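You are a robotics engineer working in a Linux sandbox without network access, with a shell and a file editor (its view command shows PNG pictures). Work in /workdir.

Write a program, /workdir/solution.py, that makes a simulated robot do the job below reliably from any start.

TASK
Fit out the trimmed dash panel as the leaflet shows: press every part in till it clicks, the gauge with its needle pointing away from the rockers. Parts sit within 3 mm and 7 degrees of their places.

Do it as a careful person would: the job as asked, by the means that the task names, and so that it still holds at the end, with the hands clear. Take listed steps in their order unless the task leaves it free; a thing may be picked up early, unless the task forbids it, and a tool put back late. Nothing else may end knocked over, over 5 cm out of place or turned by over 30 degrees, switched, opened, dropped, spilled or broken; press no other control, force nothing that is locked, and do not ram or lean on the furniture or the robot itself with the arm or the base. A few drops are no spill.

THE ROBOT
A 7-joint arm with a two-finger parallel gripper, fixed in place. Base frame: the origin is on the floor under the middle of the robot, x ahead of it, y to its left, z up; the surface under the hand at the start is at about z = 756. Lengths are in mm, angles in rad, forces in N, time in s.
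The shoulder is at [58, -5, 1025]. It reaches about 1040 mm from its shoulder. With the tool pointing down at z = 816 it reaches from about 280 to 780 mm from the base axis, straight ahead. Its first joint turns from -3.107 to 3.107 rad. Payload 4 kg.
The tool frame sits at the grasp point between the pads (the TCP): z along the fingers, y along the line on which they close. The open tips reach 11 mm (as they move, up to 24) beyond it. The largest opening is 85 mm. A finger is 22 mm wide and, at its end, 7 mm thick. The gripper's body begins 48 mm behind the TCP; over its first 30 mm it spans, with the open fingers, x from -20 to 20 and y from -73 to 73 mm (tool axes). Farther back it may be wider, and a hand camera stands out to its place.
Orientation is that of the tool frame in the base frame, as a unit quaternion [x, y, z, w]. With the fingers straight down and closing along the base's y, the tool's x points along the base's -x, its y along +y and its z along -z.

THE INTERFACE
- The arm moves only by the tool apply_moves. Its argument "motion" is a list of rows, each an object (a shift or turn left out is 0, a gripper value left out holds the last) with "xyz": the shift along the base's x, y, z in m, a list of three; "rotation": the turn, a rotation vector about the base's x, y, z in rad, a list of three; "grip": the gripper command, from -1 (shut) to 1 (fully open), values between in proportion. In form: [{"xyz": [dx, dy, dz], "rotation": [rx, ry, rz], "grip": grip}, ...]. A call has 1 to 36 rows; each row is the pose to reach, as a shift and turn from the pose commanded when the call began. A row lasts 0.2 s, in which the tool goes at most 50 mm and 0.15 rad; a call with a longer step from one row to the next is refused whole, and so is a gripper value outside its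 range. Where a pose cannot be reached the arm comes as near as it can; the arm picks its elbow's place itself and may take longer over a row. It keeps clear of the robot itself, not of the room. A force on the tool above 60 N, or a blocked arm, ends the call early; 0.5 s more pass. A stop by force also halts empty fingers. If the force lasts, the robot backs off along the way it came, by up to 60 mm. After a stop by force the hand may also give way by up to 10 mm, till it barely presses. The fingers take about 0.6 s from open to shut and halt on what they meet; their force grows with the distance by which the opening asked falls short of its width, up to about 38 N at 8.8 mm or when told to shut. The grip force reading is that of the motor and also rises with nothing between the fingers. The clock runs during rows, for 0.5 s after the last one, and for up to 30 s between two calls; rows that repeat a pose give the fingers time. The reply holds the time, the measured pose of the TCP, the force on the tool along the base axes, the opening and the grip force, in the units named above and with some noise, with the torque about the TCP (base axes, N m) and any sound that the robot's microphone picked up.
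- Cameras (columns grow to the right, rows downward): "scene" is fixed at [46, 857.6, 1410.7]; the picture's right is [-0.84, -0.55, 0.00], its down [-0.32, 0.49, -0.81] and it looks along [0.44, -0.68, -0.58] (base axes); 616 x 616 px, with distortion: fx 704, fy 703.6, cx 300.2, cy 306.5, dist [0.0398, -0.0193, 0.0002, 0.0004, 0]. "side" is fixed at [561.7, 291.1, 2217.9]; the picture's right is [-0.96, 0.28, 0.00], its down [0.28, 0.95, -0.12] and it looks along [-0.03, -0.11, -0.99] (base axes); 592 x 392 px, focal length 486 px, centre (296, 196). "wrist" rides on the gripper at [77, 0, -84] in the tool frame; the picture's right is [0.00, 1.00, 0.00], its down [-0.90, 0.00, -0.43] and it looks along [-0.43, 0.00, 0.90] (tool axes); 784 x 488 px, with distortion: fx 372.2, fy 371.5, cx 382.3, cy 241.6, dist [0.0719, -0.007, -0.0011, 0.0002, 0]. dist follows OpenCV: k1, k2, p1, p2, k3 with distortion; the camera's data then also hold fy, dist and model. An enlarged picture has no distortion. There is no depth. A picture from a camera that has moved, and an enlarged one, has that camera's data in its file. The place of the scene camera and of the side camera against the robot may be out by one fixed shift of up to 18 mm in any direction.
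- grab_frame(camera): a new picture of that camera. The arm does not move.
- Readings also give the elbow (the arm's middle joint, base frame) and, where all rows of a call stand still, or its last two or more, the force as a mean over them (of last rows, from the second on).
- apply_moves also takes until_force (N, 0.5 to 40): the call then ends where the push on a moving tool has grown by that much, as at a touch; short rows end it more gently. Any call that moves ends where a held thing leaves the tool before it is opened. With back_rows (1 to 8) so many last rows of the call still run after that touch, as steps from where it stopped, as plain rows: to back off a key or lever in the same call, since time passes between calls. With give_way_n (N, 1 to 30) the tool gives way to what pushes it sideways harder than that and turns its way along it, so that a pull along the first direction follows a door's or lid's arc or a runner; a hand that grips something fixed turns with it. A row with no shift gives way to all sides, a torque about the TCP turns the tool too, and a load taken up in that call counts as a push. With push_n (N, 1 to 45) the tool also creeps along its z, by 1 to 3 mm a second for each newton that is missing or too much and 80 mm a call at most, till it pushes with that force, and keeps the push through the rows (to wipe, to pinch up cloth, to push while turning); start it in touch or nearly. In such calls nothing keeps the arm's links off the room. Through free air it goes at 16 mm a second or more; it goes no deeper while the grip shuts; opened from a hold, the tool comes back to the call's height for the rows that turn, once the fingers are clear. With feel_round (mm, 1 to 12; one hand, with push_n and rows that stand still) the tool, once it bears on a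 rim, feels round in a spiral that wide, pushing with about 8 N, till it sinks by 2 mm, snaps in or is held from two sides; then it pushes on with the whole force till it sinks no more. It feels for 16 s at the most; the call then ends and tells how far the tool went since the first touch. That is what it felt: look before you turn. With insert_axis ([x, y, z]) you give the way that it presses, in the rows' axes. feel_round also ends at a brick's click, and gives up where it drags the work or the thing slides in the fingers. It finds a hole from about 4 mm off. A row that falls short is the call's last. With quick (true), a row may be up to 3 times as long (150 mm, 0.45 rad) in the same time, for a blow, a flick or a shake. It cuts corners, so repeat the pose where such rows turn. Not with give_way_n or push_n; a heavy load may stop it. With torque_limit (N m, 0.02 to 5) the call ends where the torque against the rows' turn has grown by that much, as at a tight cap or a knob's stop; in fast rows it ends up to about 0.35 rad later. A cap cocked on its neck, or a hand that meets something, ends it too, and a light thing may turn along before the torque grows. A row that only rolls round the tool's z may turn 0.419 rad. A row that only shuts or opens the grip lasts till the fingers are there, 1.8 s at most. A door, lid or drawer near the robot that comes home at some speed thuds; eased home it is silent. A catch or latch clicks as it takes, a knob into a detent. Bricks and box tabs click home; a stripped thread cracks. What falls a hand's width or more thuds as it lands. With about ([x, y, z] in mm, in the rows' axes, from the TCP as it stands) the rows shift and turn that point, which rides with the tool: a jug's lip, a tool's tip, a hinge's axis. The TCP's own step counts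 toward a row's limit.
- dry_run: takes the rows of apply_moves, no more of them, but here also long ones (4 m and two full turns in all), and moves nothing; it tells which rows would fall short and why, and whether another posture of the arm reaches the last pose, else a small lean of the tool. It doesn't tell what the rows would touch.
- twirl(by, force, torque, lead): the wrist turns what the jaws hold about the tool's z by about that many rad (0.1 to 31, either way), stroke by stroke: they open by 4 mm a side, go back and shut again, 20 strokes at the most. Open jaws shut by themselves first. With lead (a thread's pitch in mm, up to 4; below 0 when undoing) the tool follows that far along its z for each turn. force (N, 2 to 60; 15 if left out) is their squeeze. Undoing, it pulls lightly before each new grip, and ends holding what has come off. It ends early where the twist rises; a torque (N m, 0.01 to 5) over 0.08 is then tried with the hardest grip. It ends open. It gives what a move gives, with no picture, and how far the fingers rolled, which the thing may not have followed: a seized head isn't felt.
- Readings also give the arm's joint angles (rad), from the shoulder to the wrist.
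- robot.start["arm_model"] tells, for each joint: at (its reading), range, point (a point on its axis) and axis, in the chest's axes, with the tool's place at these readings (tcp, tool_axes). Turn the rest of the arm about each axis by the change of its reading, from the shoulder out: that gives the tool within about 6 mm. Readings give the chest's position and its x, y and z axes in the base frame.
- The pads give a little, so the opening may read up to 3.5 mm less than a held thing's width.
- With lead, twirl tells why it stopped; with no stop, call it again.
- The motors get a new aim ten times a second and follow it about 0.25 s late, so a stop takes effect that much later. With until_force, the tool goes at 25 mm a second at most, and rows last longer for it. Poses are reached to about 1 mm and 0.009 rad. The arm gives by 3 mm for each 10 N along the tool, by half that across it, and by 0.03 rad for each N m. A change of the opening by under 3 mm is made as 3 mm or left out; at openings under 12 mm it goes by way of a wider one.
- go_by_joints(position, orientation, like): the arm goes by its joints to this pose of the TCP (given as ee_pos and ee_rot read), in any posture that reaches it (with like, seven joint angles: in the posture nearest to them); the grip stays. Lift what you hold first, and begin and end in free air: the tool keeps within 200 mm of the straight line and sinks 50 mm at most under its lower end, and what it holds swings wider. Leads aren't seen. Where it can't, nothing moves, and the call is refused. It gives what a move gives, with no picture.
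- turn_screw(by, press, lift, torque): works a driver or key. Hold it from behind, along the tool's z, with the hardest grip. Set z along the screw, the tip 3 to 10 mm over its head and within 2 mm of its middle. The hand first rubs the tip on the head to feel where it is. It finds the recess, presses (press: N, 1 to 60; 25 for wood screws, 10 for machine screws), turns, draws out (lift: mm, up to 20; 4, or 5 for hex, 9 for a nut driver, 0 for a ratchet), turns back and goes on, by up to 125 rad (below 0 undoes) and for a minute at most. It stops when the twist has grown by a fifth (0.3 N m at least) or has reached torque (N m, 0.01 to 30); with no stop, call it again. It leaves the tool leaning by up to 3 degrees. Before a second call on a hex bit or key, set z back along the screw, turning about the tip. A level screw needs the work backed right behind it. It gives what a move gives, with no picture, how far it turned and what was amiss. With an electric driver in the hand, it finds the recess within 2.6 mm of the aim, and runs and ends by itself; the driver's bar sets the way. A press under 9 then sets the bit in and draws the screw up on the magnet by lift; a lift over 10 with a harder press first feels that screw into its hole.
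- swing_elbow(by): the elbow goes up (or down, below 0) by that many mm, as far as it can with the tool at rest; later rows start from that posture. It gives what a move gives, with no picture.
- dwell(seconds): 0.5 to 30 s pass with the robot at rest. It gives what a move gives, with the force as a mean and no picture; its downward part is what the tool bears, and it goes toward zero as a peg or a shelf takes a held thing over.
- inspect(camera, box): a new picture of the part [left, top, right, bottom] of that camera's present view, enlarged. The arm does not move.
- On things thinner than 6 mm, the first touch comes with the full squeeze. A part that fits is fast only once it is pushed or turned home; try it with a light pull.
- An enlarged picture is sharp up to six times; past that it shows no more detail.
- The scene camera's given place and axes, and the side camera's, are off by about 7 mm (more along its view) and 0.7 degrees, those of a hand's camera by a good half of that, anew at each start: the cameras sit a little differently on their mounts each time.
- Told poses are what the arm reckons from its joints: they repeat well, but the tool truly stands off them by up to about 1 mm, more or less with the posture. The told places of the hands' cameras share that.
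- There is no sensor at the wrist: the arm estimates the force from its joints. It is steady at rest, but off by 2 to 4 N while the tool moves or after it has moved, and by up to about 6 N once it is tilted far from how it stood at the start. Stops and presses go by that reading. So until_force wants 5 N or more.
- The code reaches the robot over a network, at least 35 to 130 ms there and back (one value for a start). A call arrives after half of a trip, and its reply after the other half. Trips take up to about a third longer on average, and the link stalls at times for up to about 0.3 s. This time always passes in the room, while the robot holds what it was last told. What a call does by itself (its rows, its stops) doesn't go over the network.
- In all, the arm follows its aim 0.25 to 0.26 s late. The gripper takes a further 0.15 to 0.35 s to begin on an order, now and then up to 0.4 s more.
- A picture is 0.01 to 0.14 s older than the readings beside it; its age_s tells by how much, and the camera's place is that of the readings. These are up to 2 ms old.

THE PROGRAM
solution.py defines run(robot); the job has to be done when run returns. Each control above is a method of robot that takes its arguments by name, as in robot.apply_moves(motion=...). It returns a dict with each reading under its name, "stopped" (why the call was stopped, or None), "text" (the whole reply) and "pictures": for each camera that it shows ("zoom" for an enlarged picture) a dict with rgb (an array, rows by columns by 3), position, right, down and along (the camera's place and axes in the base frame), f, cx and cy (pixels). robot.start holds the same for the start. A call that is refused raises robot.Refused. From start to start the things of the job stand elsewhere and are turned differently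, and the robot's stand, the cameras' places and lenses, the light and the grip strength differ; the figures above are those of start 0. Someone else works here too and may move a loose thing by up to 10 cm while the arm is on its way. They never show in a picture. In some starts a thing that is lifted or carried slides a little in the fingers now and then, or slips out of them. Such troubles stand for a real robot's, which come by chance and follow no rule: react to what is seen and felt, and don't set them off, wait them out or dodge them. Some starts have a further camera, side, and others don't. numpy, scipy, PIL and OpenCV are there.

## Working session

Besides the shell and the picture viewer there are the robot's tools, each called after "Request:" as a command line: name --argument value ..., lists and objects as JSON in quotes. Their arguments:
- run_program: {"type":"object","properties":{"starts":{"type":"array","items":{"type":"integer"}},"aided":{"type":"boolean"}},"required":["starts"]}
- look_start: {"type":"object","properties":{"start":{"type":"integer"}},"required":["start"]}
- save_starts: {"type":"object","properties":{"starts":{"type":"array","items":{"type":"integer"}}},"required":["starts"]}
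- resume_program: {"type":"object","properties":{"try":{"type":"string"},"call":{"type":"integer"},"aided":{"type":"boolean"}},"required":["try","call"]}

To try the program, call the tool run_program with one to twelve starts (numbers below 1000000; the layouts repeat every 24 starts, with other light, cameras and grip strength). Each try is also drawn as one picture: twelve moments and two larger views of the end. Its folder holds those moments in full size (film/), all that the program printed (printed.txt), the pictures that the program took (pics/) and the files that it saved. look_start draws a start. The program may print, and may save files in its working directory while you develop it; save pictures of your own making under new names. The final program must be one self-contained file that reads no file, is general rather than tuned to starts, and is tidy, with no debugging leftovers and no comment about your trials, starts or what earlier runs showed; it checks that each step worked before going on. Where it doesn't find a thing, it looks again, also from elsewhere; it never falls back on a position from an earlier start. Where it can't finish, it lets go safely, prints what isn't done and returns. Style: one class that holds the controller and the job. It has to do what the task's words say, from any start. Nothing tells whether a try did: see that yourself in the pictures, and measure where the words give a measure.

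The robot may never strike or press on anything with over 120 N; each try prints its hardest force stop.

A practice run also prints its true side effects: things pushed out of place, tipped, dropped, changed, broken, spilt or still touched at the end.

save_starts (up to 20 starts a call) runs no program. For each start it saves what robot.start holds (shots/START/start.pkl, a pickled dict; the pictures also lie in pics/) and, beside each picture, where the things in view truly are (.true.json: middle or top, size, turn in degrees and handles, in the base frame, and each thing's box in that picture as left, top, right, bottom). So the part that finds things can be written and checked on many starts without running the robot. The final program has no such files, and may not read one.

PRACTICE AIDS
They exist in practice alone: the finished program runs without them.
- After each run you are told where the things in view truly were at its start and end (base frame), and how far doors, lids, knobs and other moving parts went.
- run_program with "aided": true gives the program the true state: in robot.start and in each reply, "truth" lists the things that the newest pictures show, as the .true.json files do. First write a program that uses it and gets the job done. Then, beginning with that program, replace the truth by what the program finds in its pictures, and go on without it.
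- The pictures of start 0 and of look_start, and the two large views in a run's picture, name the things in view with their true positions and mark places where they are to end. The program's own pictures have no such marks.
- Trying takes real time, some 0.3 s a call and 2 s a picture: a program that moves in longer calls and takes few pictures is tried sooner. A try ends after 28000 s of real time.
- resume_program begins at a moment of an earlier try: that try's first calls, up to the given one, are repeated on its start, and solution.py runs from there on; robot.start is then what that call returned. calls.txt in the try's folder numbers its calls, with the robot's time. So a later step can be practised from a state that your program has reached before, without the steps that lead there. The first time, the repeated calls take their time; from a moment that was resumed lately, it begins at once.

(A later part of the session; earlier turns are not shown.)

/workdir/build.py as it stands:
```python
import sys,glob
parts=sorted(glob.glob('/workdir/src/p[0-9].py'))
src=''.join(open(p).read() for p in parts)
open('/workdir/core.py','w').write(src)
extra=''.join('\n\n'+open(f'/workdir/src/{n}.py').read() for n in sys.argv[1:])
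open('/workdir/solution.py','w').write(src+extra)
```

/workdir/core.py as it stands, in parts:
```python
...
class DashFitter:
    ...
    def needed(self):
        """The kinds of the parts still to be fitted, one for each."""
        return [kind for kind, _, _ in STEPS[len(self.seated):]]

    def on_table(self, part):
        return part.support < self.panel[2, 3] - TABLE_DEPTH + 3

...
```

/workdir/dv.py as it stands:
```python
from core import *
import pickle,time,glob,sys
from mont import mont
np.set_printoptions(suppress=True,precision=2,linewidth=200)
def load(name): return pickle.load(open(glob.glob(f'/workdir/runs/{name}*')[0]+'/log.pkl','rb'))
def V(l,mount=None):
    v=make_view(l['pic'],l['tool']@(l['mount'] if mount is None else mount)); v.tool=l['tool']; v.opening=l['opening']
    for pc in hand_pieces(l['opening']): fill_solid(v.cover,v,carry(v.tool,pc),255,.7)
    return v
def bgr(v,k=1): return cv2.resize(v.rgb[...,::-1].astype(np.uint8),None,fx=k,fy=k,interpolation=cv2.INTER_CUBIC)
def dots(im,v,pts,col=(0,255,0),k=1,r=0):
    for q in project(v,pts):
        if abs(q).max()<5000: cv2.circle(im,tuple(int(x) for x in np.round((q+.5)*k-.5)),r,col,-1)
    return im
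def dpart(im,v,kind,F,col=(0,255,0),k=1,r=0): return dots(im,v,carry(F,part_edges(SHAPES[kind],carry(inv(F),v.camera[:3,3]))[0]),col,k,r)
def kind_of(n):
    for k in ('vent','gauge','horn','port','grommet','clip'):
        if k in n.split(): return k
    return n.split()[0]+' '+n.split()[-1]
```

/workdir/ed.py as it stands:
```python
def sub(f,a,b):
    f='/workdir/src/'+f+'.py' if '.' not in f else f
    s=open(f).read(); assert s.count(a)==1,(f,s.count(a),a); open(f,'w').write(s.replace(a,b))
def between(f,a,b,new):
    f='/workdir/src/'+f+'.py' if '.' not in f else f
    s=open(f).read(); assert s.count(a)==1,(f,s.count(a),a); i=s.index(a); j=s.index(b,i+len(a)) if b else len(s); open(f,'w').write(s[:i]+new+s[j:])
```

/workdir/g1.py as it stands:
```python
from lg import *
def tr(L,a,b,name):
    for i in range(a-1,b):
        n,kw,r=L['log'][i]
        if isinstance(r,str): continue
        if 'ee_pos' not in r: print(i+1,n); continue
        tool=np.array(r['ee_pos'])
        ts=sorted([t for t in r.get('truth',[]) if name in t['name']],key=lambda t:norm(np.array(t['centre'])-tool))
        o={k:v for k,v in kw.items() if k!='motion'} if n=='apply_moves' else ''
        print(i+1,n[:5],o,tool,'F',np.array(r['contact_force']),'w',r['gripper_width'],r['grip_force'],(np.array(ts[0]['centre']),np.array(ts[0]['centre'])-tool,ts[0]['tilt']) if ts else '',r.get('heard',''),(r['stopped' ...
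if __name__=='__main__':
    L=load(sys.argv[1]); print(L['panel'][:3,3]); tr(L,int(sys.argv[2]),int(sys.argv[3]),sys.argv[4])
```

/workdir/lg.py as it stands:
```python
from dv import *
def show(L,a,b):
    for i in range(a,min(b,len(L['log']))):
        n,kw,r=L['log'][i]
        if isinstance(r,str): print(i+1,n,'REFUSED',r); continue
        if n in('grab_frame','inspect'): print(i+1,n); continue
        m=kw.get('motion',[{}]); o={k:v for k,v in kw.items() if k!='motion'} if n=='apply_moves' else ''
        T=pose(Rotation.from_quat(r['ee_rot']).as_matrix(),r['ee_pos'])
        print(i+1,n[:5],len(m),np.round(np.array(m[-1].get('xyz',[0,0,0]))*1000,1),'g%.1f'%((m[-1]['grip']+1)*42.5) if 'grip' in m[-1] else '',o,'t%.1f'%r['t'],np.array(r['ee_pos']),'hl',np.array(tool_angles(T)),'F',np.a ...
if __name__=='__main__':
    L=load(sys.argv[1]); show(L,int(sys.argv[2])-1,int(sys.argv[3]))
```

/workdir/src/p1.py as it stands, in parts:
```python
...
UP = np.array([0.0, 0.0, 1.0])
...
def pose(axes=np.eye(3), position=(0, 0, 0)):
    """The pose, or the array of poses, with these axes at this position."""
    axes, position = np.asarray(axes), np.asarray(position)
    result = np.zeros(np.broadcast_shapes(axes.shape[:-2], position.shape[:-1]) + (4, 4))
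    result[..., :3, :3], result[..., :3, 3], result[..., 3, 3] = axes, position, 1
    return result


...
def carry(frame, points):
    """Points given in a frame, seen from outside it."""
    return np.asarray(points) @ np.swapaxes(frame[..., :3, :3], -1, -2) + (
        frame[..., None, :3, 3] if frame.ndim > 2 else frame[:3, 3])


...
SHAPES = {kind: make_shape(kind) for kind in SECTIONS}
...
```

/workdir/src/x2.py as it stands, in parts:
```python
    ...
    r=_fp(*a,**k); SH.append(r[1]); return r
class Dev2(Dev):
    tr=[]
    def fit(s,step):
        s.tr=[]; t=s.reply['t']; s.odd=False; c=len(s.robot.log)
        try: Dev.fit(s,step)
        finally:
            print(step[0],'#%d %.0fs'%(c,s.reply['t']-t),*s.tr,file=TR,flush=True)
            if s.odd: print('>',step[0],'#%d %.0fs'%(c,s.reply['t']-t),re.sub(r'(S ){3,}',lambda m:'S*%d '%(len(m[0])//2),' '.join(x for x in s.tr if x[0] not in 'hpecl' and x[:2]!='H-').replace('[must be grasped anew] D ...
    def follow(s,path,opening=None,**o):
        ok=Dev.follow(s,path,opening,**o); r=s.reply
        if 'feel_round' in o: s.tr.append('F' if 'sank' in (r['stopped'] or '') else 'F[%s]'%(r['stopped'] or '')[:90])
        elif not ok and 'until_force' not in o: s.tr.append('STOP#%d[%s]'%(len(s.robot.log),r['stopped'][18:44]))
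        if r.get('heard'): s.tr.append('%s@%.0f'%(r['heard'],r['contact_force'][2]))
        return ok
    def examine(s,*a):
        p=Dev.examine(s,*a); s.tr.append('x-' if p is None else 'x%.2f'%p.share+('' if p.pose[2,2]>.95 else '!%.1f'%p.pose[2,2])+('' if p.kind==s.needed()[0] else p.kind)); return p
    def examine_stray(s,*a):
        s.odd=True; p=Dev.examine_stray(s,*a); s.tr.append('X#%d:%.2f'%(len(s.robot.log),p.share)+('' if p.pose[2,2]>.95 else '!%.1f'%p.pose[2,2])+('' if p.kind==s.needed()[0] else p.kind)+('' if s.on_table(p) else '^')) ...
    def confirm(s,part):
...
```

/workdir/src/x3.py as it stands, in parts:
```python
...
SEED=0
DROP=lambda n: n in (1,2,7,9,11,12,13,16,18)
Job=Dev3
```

Request:
run_program --starts '[20,21,22,23]' --aided true

```text
start 20: the program ran to its end; ended at 589 s after 399 calls; force stops 0; side effects: none; picture: runs/020_start20/film.png
truly, at the start (base frame, mm): round air vent middle [271.0, 569.0, 754.0], turned -149.0 degrees; round air vent middle [179.0, 461.0, 754.0], turned -129.0 degrees; round gauge middle [659.0, 238.0, 755.0], turned 113.0 degrees; orange horn button middle [646.0, 68.0, 754.0], turned -101.0 degrees; white accessory port middle [559.0, 106.0, 753.0], turned -10.0 degrees; cable grommet middle [366.0, 518.0, 749.0], turned 14.0 degrees; cable grommet middle [45.0, 583.0, 749.0], turned -145.0 degrees; white push clip middle [135.0, 312.0, 751.0], turned 39.0 degrees; white push clip middle [190.0, 295.0, 751.0], turned -6.0 degrees; white push clip middle [-14.0, 512.0, 751.0], turned -39.0 degrees; white push clip middle [121.0, 348.0, 751.0], turned 138.0 degrees; red pilot lens middle [318.0, 167.0, 753.0], turned 0.0 degrees; red rocker middle [386.0,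 65.0, 755.0], turned -38.0 degrees; yellow pilot lens middle [632.0, -1.0, 753.0], turned 31.0 degrees; yellow rocker middle [541.0, 346.0, 755.0], turned 118.0 degrees; green pilot lens middle [340.0, 129.0, 753.0], turned 107.0 degrees
truly, at the end (base frame, mm): round air vent middle [483.0, 275.0, 786.0], turned -149.0 degrees; round air vent middle [344.0, 413.0, 786.0], turned -129.0 degrees; round gauge middle [417.0, 347.0, 784.0], turned -45.0 degrees; orange horn button middle [296.0, 379.0, 789.0], turned -100.0 degrees; white accessory port middle [449.0, 226.0, 786.0], turned -13.0 degrees; cable grommet middle [415.0, 197.0, 789.0], turned 18.0 degrees; cable grommet middle [266.0, 345.0, 789.0], turned -145.0 degrees; white push clip middle [432.0, 159.0, 787.0], turned 37.0 degrees; white push clip middle [229.0, 361.0, 787.0], turned -47.0 degrees; white push clip middle [542.0, 270.0, 787.0], turned -36.0 degrees; white push clip middle [339.0, 471.0, 787.0], turned 140.0 degrees; red pilot lens middle [339.0, 350.0, 789.0], turned 1.0 degrees; red rocker middle [304.0, 314.0, 787.0], turned -45.0 degrees; yellow pilot lens middle [366.0, 323.0, 789.0], turned 32.0 degrees; yellow rocker middle [331.0, 288.0, 787.0], turned 136.0 degrees; green pilot lens middle [393.0, 296.0, 789.0], turned 87.0 degrees
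All parts have clicked in.
cpu 26.5 calls 399 t 589.5 feels 3 swings 0

start 21: the program ran to its end; ended at 640 s after 403 calls; force stops 0; side effects: none; picture: runs/020_start21/film.png
truly, at the start (base frame, mm): round air vent middle [22.0, 427.0, 754.0], turned -84.0 degrees; round air vent middle [217.0, 547.0, 754.0], turned 125.0 degrees; round gauge middle [759.0, 350.0, 755.0], turned 168.0 degrees; orange horn button middle [418.0, 32.0, 754.0], turned 57.0 degrees; white accessory port middle [495.0, -37.0, 753.0], turned -80.0 degrees; cable grommet middle [184.0, 300.0, 749.0], turned -44.0 degrees; cable grommet middle [192.0, 634.0, 749.0], turned -10.0 degrees; white push clip middle [345.0, 581.0, 751.0], turned -10.0 degrees; white push clip middle [82.0, 594.0, 751.0], turned 93.0 degrees; white push clip middle [170.0, 509.0, 751.0], turned -110.0 degrees; white push clip middle [-16.0, 600.0, 751.0], turned 81.0 degrees; red pilot lens middle [312.0, 176.0, 753.0], turned -140.0 degrees; red rocker middle [588.0, 72.0, 755.0], turned -44.0 degrees; yellow pilot lens middle [381.0, 69.0, 753.0], turned 48.0 degrees; yellow rocker middle [562.0, 342.0, 755.0], turned -144.0 degrees; green pilot lens middle [328.0, 139.0, 753.0], turned -92.0 degrees
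truly, at the end (base frame, mm): round air vent middle [448.0, 310.0, 786.0], turned -84.0 degrees; round air vent middle [309.0, 448.0, 786.0], turned 126.0 degrees; round gauge middle [382.0, 383.0, 784.0], turned -45.0 degrees; orange horn button middle [261.0, 414.0, 789.0], turned 56.0 degrees; white accessory port middle [414.0, 262.0, 786.0], turned -52.0 degrees; cable grommet middle [380.0, 232.0, 789.0], turned -36.0 degrees; cable grommet middle [231.0, 380.0, 789.0], turned -10.0 degrees; white push clip middle [304.0, 507.0, 787.0], turned -12.0 degrees; white push clip middle [396.0, 195.0, 787.0], turned 93.0 degrees; white push clip middle [194.0, 396.0, 787.0], turned -82.0 degrees; white push clip middle [506.0, 305.0, 787.0], turned 74.0 degrees; red pilot lens middle [304.0, 385.0, 789.0], turned -146.0 degrees; red rocker middle [269.0, 350.0, 787.0], turned -45.0 degrees; yellow pilot lens middle [331.0, 358.0, 789.0], turned 51.0 degrees; yellow rocker middle [296.0, 323.0, 787.0], turned 135.0 degrees; green pilot lens middle [358.0, 332.0, 789.0], turned -110.0 degrees
> yellow rocker #186 66s S S X#200:0.77 snap@23
All parts have clicked in.
cpu 38.7 calls 403 t 640.4 feels 2 swings 0

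start 22: the program ran to its end; ended at 593 s after 396 calls; force stops 0; side effects: none; picture: runs/020_start22/film.png
truly, at the start (base frame, mm): round air vent middle [217.0, 441.0, 754.0], turned -44.0 degrees; round air vent middle [344.0, 537.0, 754.0], turned -117.0 degrees; round gauge middle [670.0, 45.0, 755.0], turned 27.0 degrees; orange horn button middle [719.0, -186.0, 754.0], turned 154.0 degrees; white accessory port middle [785.0, 117.0, 753.0], turned 159.0 degrees; cable grommet middle [139.0, 476.0, 749.0], turned -128.0 degrees; cable grommet middle [246.0, 615.0, 749.0], turned 142.0 degrees; white push clip middle [117.0, 356.0, 751.0], turned 179.0 degrees; white push clip middle [273.0, 521.0, 751.0], turned 126.0 degrees; white push clip middle [333.0, 644.0, 751.0], turned 144.0 degrees; white push clip middle [230.0, 509.0, 751.0], turned 133.0 degrees; red pilot lens middle [641.0, 119.0, 753.0], turned -180.0 degrees; red rocker middle [688.0, 171.0, 755.0], turned -123.0 degrees; yellow pilot lens middle [795.0, -56.0, 753.0], turned 176.0 degrees; yellow rocker middle [463.0, -10.0, 755.0], turned -127.0 degrees; green pilot lens middle [373.0, 63.0, 753.0], turned -137.0 degrees
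truly, at the end (base frame, mm): round air vent middle [416.0, 342.0, 786.0], turned -43.0 degrees; round air vent middle [554.0, 203.0, 786.0], turned -117.0 degrees; round gauge middle [489.0, 276.0, 784.0], turned -42.0 degrees; orange horn button middle [368.0, 308.0, 789.0], turned 155.0 degrees; white accessory port middle [520.0, 155.0, 786.0], turned 171.0 degrees; cable grommet middle [338.0, 274.0, 789.0], turned -127.0 degrees; cable grommet middle [486.0, 125.0, 789.0], turned 143.0 degrees; white push clip middle [502.0, 88.0, 787.0], turned 176.0 degrees; white push clip middle [613.0, 198.0, 787.0], turned 123.0 degrees; white push clip middle [411.0, 400.0, 787.0], turned 145.0 degrees; white push clip middle [301.0, 290.0, 787.0], turned 87.0 degrees; red pilot lens middle [411.0, 279.0, 789.0], turned -179.0 degrees; red rocker middle [375.0, 243.0, 787.0], turned -44.0 degrees; yellow pilot lens middle [438.0, 252.0, 789.0], turned 175.0 degrees; yellow rocker middle [402.0, 217.0, 787.0], turned 135.0 degrees; green pilot lens middle [465.0, 225.0, 789.0], turned -138.0 degrees
All parts have clicked in.
cpu 26.5 calls 396 t 592.8 feels 3 swings 0

start 23: the program ran to its end; ended at 560 s after 403 calls; force stops 0; side effects: none; picture: runs/020_start23/film.png
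truly, at the start (base frame, mm): round air vent middle [326.0, 535.0, 754.0], turned 111.0 degrees; round air vent middle [99.0, 598.0, 754.0], turned 156.0 degrees; round gauge middle [806.0, 123.0, 755.0], turned -18.0 degrees; orange horn button middle [664.0, 112.0, 754.0], turned -143.0 degrees; white accessory port middle [562.0, -129.0, 753.0], turned -117.0 degrees; cable grommet middle [218.0, 391.0, 749.0], turned 8.0 degrees; cable grommet middle [289.0, 165.0, 749.0], turned 172.0 degrees; white push clip middle [198.0, 515.0, 751.0], turned -76.0 degrees; white push clip middle [175.0, 261.0, 751.0], turned -72.0 degrees; white push clip middle [26.0, 447.0, 751.0], turned 180.0 degrees; white push clip middle [213.0, 228.0, 751.0], turned -70.0 degrees; red pilot lens middle [659.0, -25.0, 753.0], turned 41.0 degrees; red rocker middle [338.0, 128.0, 755.0], turned -4.0 degrees; yellow pilot lens middle [470.0, -17.0, 753.0], turned -19.0 degrees; yellow rocker middle [763.0, -31.0, 755.0], turned 88.0 degrees; green pilot lens middle [603.0, 14.0, 753.0], turned -73.0 degrees
truly, at the end (base frame, mm): round air vent middle [519.0, 238.0, 786.0], turned 112.0 degrees; round air vent middle [381.0, 377.0, 786.0], turned 157.0 degrees; round gauge middle [454.0, 311.0, 784.0], turned -43.0 degrees; orange horn button middle [333.0, 343.0, 789.0], turned -146.0 degrees; white accessory port middle [485.0, 190.0, 786.0], turned -101.0 degrees; cable grommet middle [303.0, 309.0, 789.0], turned 4.0 degrees; cable grommet middle [451.0, 161.0, 789.0], turned 173.0 degrees; white push clip middle [376.0, 436.0, 787.0], turned -78.0 degrees; white push clip middle [265.0, 325.0, 787.0], turned -110.0 degrees; white push clip middle [468.0, 123.0, 787.0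], turned -178.0 degrees; white push clip middle [578.0, 233.0, 787.0], turned -69.0 degrees; red pilot lens middle [376.0, 314.0, 789.0], turned 42.0 degrees; red rocker middle [340.0, 279.0, 787.0], turned -45.0 degrees; yellow pilot lens middle [403.0, 287.0, 789.0], turned -19.0 degrees; yellow rocker middle [367.0, 252.0, 787.0], turned 134.0 degrees; green pilot lens middle [429.0, 260.0, 789.0], turned -62.0 degrees
> gauge #63 59s x0.79 R#68[is no longer where it was] S X#82:0.64 H0.80/2 snap@27
All parts have clicked in.
cpu 33.5 calls 403 t 560.3 feels 0 swings 0
```

```bash
cd /workdir; for r in 20 21 22; do echo == $r; cut -c1-220 runs/020_start$r/trace.txt; done; grep gauge runs/020_start23/trace.txt
```

```text
== 20
vent #23 31s x0.93 c0.89(-0.3 0.1 0.0) l0.0,w0.1,b8.2 h0.87(0.1 -0.1 0.0 0) p(-0.1 0.1 -0.3) e(0.3 -0.7) snap@28
vent #44 26s x0.92 c0.89(-0.7 0.5 0.0) l0.0,w0.1,b8.3 h0.87(0.2 -0.0 -0.0 -0) p(-0.1 -0.0 -0.2) e(-0.3 -0.0) snap@27
gauge #65 37s x0.77 c0.85(-0.8 -0.1 -0.0) l0.0,w-0.5,b8.6 h0.81(0.0 -0.1 -0.1 0) p(0.2 0.7 0.0) e(-0.2 -0.0) H0.75/-0 snap@26
red lens #87 23s x0.75 c0.78(0.2 0.1 0.0) l0.0,w-0.3,b8.7 h0.81(-0.6 -0.0 0.0 -0) p(-0.0 0.9 -0.1) e(-0.5 -0.1) snap@20
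yellow lens #105 34s x0.72 c0.77(-0.5 -0.2 0.0) l0.0,w-0.3,b8.9 h0.82(-0.4 -0.0 -0.0 -0) p(-0.2 0.9 -0.2) F e(-2.6 1.4) snap@21
green lens #125 23s x0.73 c0.73(-0.1 -0.0 0.0) l0.0,w-0.3,b8.8 h0.83(-0.3 -0.0 0.0 -0) p(-1.2 0.2 -0.2) e(-0.3 0.4) snap@20
blue lens #145 26s x0.72 c0.73(-0.9 0.1 0.0) l0.0,w-0.3,b8.5 h0.81(-0.3 -0.0 0.0 -0) p(-0.8 -0.1 -0.2) e(-0.3 -0.2) snap@21
red rocker #165 25s x0.80 c0.78(-0.2 -0.2 -0.0) l0.0,w0.0,b9.1 h0.74(0.3 -0.1 -0.0 0) p(-0.8 0.7 0.0) e(-0.2 -0.3) snap@23
yellow rocker #184 26s x0.71 c0.75(-0.8 0.1 0.0) l0.0,w0.1,b8.5 h0.80(1.3 -0.0 -1.9 0) p(-0.2 0.0 -0.1) e(-0.6 -0.3) snap@22
green rocker #204 27s x0.85 c0.75(-0.1 -0.1 -0.0) l0.4,w0.0,b8.4 h0.75(-0.1 0.1 -0.1 0) p(-0.8 0.2 0.0) e(0.3 0.2) snap@24
blue rocker #224 28s x0.78 c0.68(-0.5 -0.2 -0.0) l0.0,w-0.3,b8.4 h0.74(-0.3 -0.0 -0.2 0) p(-0.1 -0.0 0.0) e(-0.4 -0.2) snap@23
horn #242 25s x0.76 c0.72(-0.5 0.1 -0.0) l0.0,w-0.4,b9.0 h0.72(0.0 -0.1 0.1 -0) p(0.0 -0.7 -0.1) e(0.0 -1.1) snap@0
port #261 25s x0.81 c0.84(-0.4 -0.1 0.0) l0.0,w-1.1,b8.2 h0.75(-0.2 -0.1 -0.1 -0) p(0.3 -0.3 -0.1) e(-0.5 -0.7) snap@21
grommet #281 44s x0.86 c0.85(-0.2 -0.0 0.0) l0.0,w-0.5,b6.3 h0.79(-0.3 -0.0 -0.1 -1) p(0.6 -0.1 -0.1) F[] e(1.2 -0.8) snap@23
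grommet #302 42s x0.83 c0.79(-0.3 0.0 -0.0) l0.0,w-1.1,b6.3 h0.78(-0.5 -0.1 -0.0 -0) p(-0.6 0.3 -0.1) F[] e(1.7 1.2) snap@22
clip #323 24s x0.79 c0.77(-0.4 0.3 0.0) l0.0,w-0.4,b8.8 h0.69(-0.1 -0.0 -0.0 -1) p(-0.5 0.1 -0.0) e(-0.0 -0.3) snap@19
clip #341 26s x0.79 c0.75(-0.9 0.3 0.0) l0.0,w-0.4,b9.3 h0.73(0.0 -0.0 0.1 -1) p(0.0 0.3 -0.0) e(0.3 0.2) snap@18
clip #360 25s x0.82 c0.78(-0.9 -0.5 0.0) l0.0,w0.0,b8.5 h0.66(-0.5 -0.0 -0.0 -1) p(-0.6 0.3 -0.0) e(-0.3 -0.0) snap@24
clip #380 23s x0.79 c0.78(-0.0 0.4 -0.0) l0.0,w0.0,b8.4 h0.72(-0.5 0.0 -0.0 -0) p(0.2 0.4 -0.0) e(-0.3 -0.5) snap@22
== 21
vent #23 34s x0.96 c0.93(-0.0 -0.2 -0.0) l0.0,w-0.4,b8.5 h0.91(-0.0 -0.0 -0.1 -0) p(0.2 0.2 0.1) e(0.1 0.3) snap@26
vent #44 30s x0.97 c0.92(0.1 0.2 0.0) l0.0,w0.0,b8.1 h0.91(-0.2 -0.0 -0.1 -0) p(0.2 0.6 0.0) e(-0.1 0.2) snap@27
gauge #64 39s x0.76 c0.79(0.1 -0.4 0.0) l0.2,w-0.5,b8.5 h0.82(-0.0 -0.0 -0.1 -0) p(0.4 0.6 0.1) e(0.5 0.7) H0.81/-0 snap@26
red lens #87 42s x0.80 c0.82(0.2 -0.3 0.0) l0.0,w0.1,b8.5 h0.83(-0.5 0.0 -0.0 0) p(0.2 1.0 0.0) F e(-1.5 -0.8) snap@21
yellow lens #108 28s x0.72 c0.79(-0.2 -0.0 -0.0) l0.0,w-0.3,b8.4 h0.83(0.0 0.0 -0.0 -0) p(-0.8 0.2 -0.0) e(-0.1 -0.5) snap@20
green lens #128 26s x0.75 c0.76(-0.4 -0.2 0.0) l0.0,w-0.3,b8.5 h0.86(-0.4 0.0 -0.0 -0) p(-0.1 1.0 -0.0) e(-0.4 0.2) snap@21
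blue lens #148 26s x0.75 c0.75(-0.9 -0.4 -0.0) l0.0,w0.1,b8.6 h0.84(-0.1 0.0 0.0 -0) p(0.1 0.9 0.0) e(0.1 0.1) snap@20
red rocker #166 28s x0.79 c0.82(-0.7 0.3 0.0) l0.0,w-0.1,b8.9 h0.72(-0.3 0.1 -0.2 0) p(0.1 0.2 0.0) e(-0.3 0.1) snap@22
yellow rocker #186 66s S S X#200:0.77 c0.81(-0.2 -0.3 -0.0) l-0.0,w-0.1,b8.7 h0.74(0.0 -0.0 0.0 -0) p(0.6 -0.3 0.0) e(-0.5 0.2) snap@23
green rocker #217 26s x0.79 c0.78(-0.8 0.0 0.0) l0.0,w-0.1,b9.0 h0.74(-0.2 0.0 -0.2 0) p(0.6 -0.0 0.1) e(-0.4 -0.5) snap@23
blue rocker #235 29s x0.94 c0.75(0.4 -0.6 0.1) l0.3,w-0.1,b8.7 h0.73(0.5 -0.0 0.0 -0) p(0.7 0.4 0.0) e(-0.3 0.2) snap@22
horn #253 29s x0.83 c0.80(-0.3 -0.0 0.0) l0.0,w-0.4,b8.6 h0.78(-0.3 0.0 -0.1 -1) p(0.5 -0.3 0.0) e(-0.6 -0.5) snap@-1
port #272 28s x0.83 c0.84(-0.4 -0.2 0.0) l0.0,w-1.2,b8.3 h0.77(-0.2 -0.0 -0.2 -1) p(1.2 0.6 -0.0) e(0.1 -0.0) snap@21
grommet #290 25s x0.91 c0.84(-0.2 -0.1 0.0) l0.0,w-0.4,b6.1 h0.79(-0.2 -0.0 -0.1 -1) p(0.7 -0.7 0.0) e(0.2 0.0) snap@21
grommet #308 33s x0.92 c0.87(0.2 0.2 -0.0) l0.0,w-2.0,b6.9 h0.78(-0.5 0.0 -0.2 -1) p(1.2 0.3 0.0) F e(-0.8 -2.4) snap@23
clip #329 24s x0.81 c0.78(-0.3 0.0 -0.0) l0.0,w-0.4,b8.6 h0.69(-0.1 0.0 -0.0 -1) p(-1.0 -0.1 0.0) e(-0.0 -0.2) snap@16
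clip #347 28s x0.82 c0.70(-0.5 0.2 0.0) l0.0,w-0.4,b9.3 h0.72(-0.2 0.0 -0.0 -1) p(-0.6 0.4 -0.0) e(0.2 -0.3) snap@16
clip #366 24s x0.78 c0.76(-0.3 -0.2 0.0) l0.0,w-0.4,b9.0 h0.73(-0.2 -0.0 -0.0 -1) p(-0.6 -0.1 0.0) e(0.0 0.4) snap@22
clip #384 25s x0.82 c0.72(-0.4 -0.1 0.0) l0.0,w-0.4,b8.4 h0.73(-0.1 0.0 -0.1 -1) p(-0.1 0.6 -0.0) e(0.2 0.7) snap@23
== 22
vent #23 32s x0.96 c0.91(-0.1 -0.2 0.0) l0.0,w-0.4,b8.6 h0.89(-0.4 0.0 -0.1 -0) p(-0.6 0.2 -0.1) e(0.4 -0.1) snap@25
vent #43 28s x0.96 c0.90(-0.4 0.2 -0.0) l0.0,w0.0,b8.1 h0.89(-0.1 0.0 -0.1 -0) p(0.5 0.2 -0.2) e(-0.9 0.1) snap@24
gauge #64 34s x0.76 c0.87(-0.3 -0.3 -0.0) l0.0,w-0.6,b8.1 h0.91(0.7 -0.0 -0.1 0) p(0.4 0.3 -0.1) e(-0.3 0.5) H0.79/3 snap@23
red lens #87 24s x0.73 c0.80(-0.4 -0.7 -0.0) l0.0,w-0.4,b8.8 h0.83(-0.7 0.0 0.0 -0) p(0.5 0.3 -0.1) e(-0.6 0.2) snap@20
yellow lens #105 27s x0.74 c0.78(-0.5 -0.3 -0.0) l0.1,w-0.4,b8.9 h0.86(-0.3 0.0 -0.1 -0) p(0.3 0.3 -0.0) e(0.0 -0.3) snap@19
green lens #123 25s x0.77 c0.78(0.3 -0.3 -0.0) l0.0,w-0.4,b9.0 h0.85(-0.4 0.0 0.0 -0) p(0.6 0.2 -0.3) e(-0.1 -0.2) snap@18
blue lens #143 25s x0.79 c0.78(-0.4 -1.0 -0.0) l0.0,w-0.4,b8.4 h0.85(-0.4 0.1 -0.0 -0) p(0.9 -0.1 -0.1) e(-0.2 -0.1) snap@17
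red rocker #163 26s x0.80 c0.74(-0.5 -0.8 0.0) l0.0,w0.0,b9.2 h0.73(-0.3 0.1 -0.2 -0) p(0.3 0.2 0.0) e(0.1 -0.0) snap@23
yellow rocker #181 33s x0.82 c0.76(-0.4 -0.8 -0.0) l0.0,w0.0,b8.8 h0.71(-0.1 0.1 -0.1 -0) p(0.5 0.3 -0.0) F e(-1.8 2.0) snap@21
green rocker #202 47s x0.79 c0.86(-0.6 -0.4 -0.4) l0.6,w0.0,b9.0 h0.86(0.6 0.1 -1.7 0) p(0.0 0.0 0.0) F[] e(-0.1 -1.1) snap@21
blue rocker #223 25s x0.83 c0.81(-0.8 0.0 -0.0) l0.0,w0.0,b8.5 h0.75(0.7 0.0 -1.3 -0) p(0.6 0.3 0.1) e(-0.0 -0.0) snap@21
horn #242 29s x0.78 c0.77(-0.5 -0.2 -0.0) l0.0,w-0.4,b8.9 h0.80(-0.3 0.0 -0.0 -0) p(0.0 0.0 -0.0) e(-0.1 0.5) snap@18
port #262 27s x0.77 c0.86(-0.4 -0.6 -0.0) l0.1,w-2.4,b9.3 h0.74(0.2 -0.0 -0.2 -0) p(1.2 -0.0 -0.0) e(-0.4 0.2) snap@17
grommet #282 26s x0.91 c0.85(-0.5 0.4 0.0) l0.0,w-2.4,b6.7 h0.74(-0.3 0.0 -0.1 -1) p(0.7 -0.3 -0.0) e(-0.4 -0.3) snap@21
grommet #302 31s x0.89 c0.85(-0.5 0.2 0.0) l0.0,w-2.4,b6.6 h0.77(-0.5 0.0 -0.1 -1) p(1.5 0.1 -0.0) F e(-1.6 -2.4) snap@18
clip #321 28s x0.84 c0.74(-0.1 -0.1 0.0) l0.0,w-0.1,b8.0 h0.64(-0.4 0.0 -0.0 -1) p(-0.3 0.3 -0.0) e(0.1 0.1) snap@17
clip #339 24s x0.83 c0.79(-0.3 0.1 0.0) l0.0,w-0.4,b8.9 h0.66(-0.1 0.1 -0.0 -1) p(0.1 -0.3 0.0) e(0.2 -0.3) snap@13
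clip #357 27s x0.82 c0.79(-0.5 -0.1 0.0) l0.0,w-0.4,b8.9 h0.74(-0.8 0.0 -0.1 -1) p(-0.0 0.2 0.0) e(0.1 -0.1) snap@20
clip #377 25s x0.78 c0.79(-0.1 0.1 0.0) l0.0,w-0.4,b8.7 h0.75(-0.3 0.1 -0.0 -1) p(0.8 -0.2 -0.0) e(-0.5 -0.3) snap@18
gauge #63 59s x0.79 R#68[is no longer where it was] H-0.10 S X#82:0.64 c0.84(-0.0 0.1 0.2) l0.1,w-0.7,b8.7 h0.79(-0.3 -0.2 0.0 -0) p(0.6 0.8 0.1) e(-0.7 0.2) H0.80/2 snap@27
```

View /workdir/runs/020_start22/film.png

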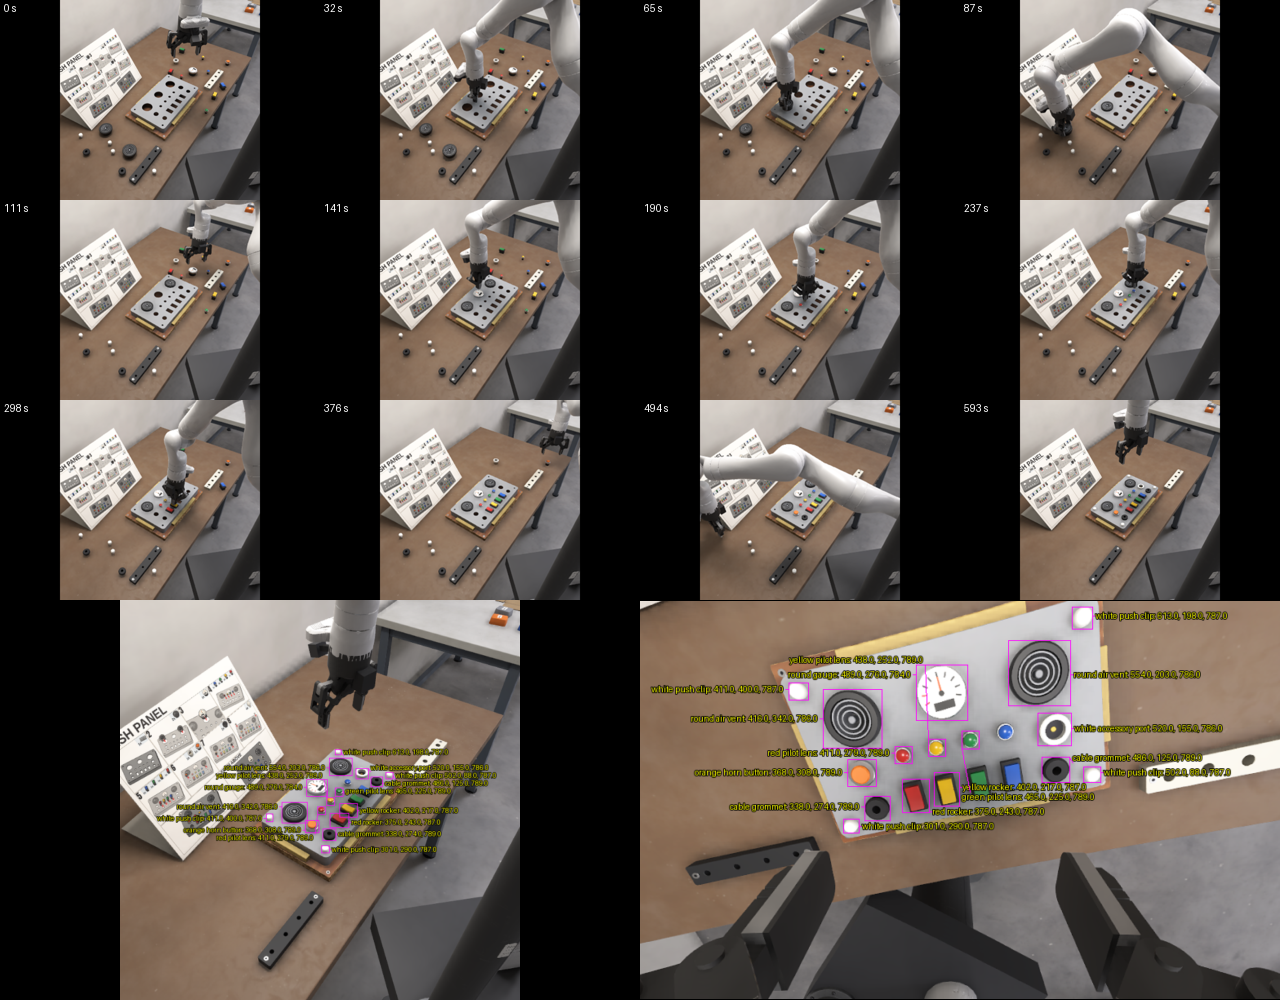

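```bash
cd /workdir && python g1.py 020_start20 250 262 horn | cut -c1-230; python lg.py 020_start21 262 272 | cut -c1-200
```

```text
[385.8  315.33 789.89]
250 apply {} [645.8  68.3 819.2] F [-1.1  0.6 -1.6] w 29.6 27.9 (array([645.,  68., 799.]), array([ -0.8,  -0.3, -20.2]), 0)  
251 apply {} [297.7 378.6 860.4] F [-0.7  0.8 -1.3] w 29.6 27.5 (array([298., 378., 840.]), array([  0.3,  -0.6, -20.4]), 0)  
252 inspect
253 apply {} [297.5 377.6 827.9] F [-0.4  0.9  0.9] w 29.6 27.7 (array([298., 377., 808.]), array([  0.5,  -0.6, -19.9]), 0)  
254 apply {} [297.5 377.6 828.4] F [-0.3  0.8  0.9] w 29.6 28.3 (array([298., 377., 808.]), array([  0.5,  -0.6, -20.4]), 0)  
255 apply {} [297.2 379.  828.3] F [-0.2  1.1 -0.2] w 29.6 28.0 (array([297., 378., 808.]), array([ -0.2,  -1. , -20.3]), 0)  
256 apply {'until_force': 6} [297.1 379.1 814. ] F [-0.6  0.3  0.7] w 29.6 27.7 (array([297., 378., 794.]), array([ -0.1,  -1.1, -20. ]), 0)  
257 apply {} [297.2 379.  814. ] F [-0.5  0.4  0.2] w 35.4 0.1 (array([297., 378., 790.]), array([ -0.2,  -1. , -24. ]), 0)  
258 apply {} [296.8 378.4 854.1] F [-1.8  0.2 -0.7] w 35.4 0.1 (array([297., 378., 790.]), array([  0.2,  -0.4, -64.1]), 0)  
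259 apply {} [297.1 378.6 851.3] F [-1.6 -0.2  0.1] w 0.0 20.5 (array([297., 378., 790.]), array([ -0.1,  -0.6, -61.3]), 0)  
260 apply {'until_force': 6} [297.3 379.  828.1] F [-0.7  0.8  0. ] w 0.0 20.7 (array([297., 378., 789.]), array([ -0.3,  -1. , -39.1]), 0) snap stopped in row 9: the force on the tool changed by as much a
261 apply {} [295.9 377.8 861.4] F [ 0.3  1.8 -2.3] w 0.0 20.2 (array([297., 378., 789.]), array([  1.1,   0.2, -72.4]), 0)  
262 apply {} [536.5 103.5 843.9] F [-1.   0.7 -1.4] w 84.7 0.0 (array([297., 378., 789.]), array([-239.5,  274.5,  -54.9]), 0)  
262 apply 13 [-156.5  381.9   40.9]  {} t439.0 [259.9 413.2 860.6] hl [ 0.09 -0.01] F [ 0.3  0.2 -0.4] w 29.6 38.8  
263 inspect
264 apply 3 [  0.6  -0.2 -32.5]  {} t440.6 [260.7 413.3 827.8] hl [0.08 0.  ] F [-0.1  0.1 -1. ] w 29.6 38.7  
265 apply 1 [ 0.5 -0.2  0.4]  {} t441.4 [261.9 413.  828.1] hl [0.08 0.01] F [-0.1  0.1 -1.3] w 29.6 38.7  
266 apply 1 [-0.7  0.1  0.1]  {} t442.2 [260.6 413.3 828.9] hl [0.08 0.01] F [-0.1  0.2 -1.3] w 29.6 38.5  
267 apply 7 [  0.   0. -15.]  {'until_force': 6} t444.2 [260.6 413.5 813.5] hl [0.08 0.  ] F [ 0.5 -0.4  0.7] w 29.6 38.5  
268 apply 1 [0. 0. 0.] g35.6 {} t445.8 [260.6 413.5 813.5] hl [0.08 0.01] F [ 0.5 -0.5  0.1] w 35.9 0.0  
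269 apply 3 [ 0.  0. 40.]  {} t447.1 [260.6 412.6 853.8] hl [0.08 0.01] F [ 0.2  0.9 -1.2] w 35.9 0.0  
270 apply 2 [ 0.1  0.4 -2.9] g0.0 {} t448.1 [260.9 413.  850.4] hl [0.08 0.01] F [ 0.2  1.1 -0.8] w 0.0 29.7  
271 apply 10 [  0.   0. -32.]  {'until_force': 6} t450.6 [260.9 413.5 827.4] hl [0.08 0.01] F [ 0.1  0.8 -0.6] w 0.0 29.4 snap stopped in row 9: the force on the tool changed by
272 apply 3 [ 0.2 -0.1 33.4]  {} t451.8 [260.4 413.3 861.7] hl [ 0.09 -0.  ] F [ 0.2  0.4 -0.6] w 0.0 29.9  
```

```bash
cd /workdir && python - <<'E'
from ed import *
sub('x2',"class Dev2(Dev):\n    tr=[]\n","""class Dev2(Dev):
    tr=[]
    def err(s,p):
        T=[t for v in s.views[-6:] for t in v['truth'] or [] if p.kind.split()[-1] in t['name'] and (len(p.kind.split())==1 or p.kind.split()[0] in t['name'])]
        if not T: return '?'
        c=carry(p.pose,UP*SHAPES[p.kind].height/2); t=min(T,key=lambda t:norm(c-t['centre'])); d=norm(c-t['centre']); a=abs(np.degrees(np.arccos(np.clip(p.pose[2,2],-1,1)))-t['tilt'])
        return '{WRONG %.0f,%.0f}'%(d,a) if d>3.5 or a>12 else ''
""")
sub('x2',"+('' if p.kind==s.needed()[0] else p.kind)); return p","+('' if p.kind==s.needed()[0] else p.kind)+s.err(p)); return p")
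sub('x2',"+('' if s.on_table(p) else '^')); return p","+('' if s.on_table(p) else '^')+s.err(p)); return p")
sub('x3',"SEED=0\nDROP=lambda n: n in (1,2,7,9,11,12,13,16,18)","SEED=1\nDROP=lambda n: n in (0,2,4,8,11,12,14,15,17,18)")
E
python build.py dev x2 x3
```

```text
(no output)
```

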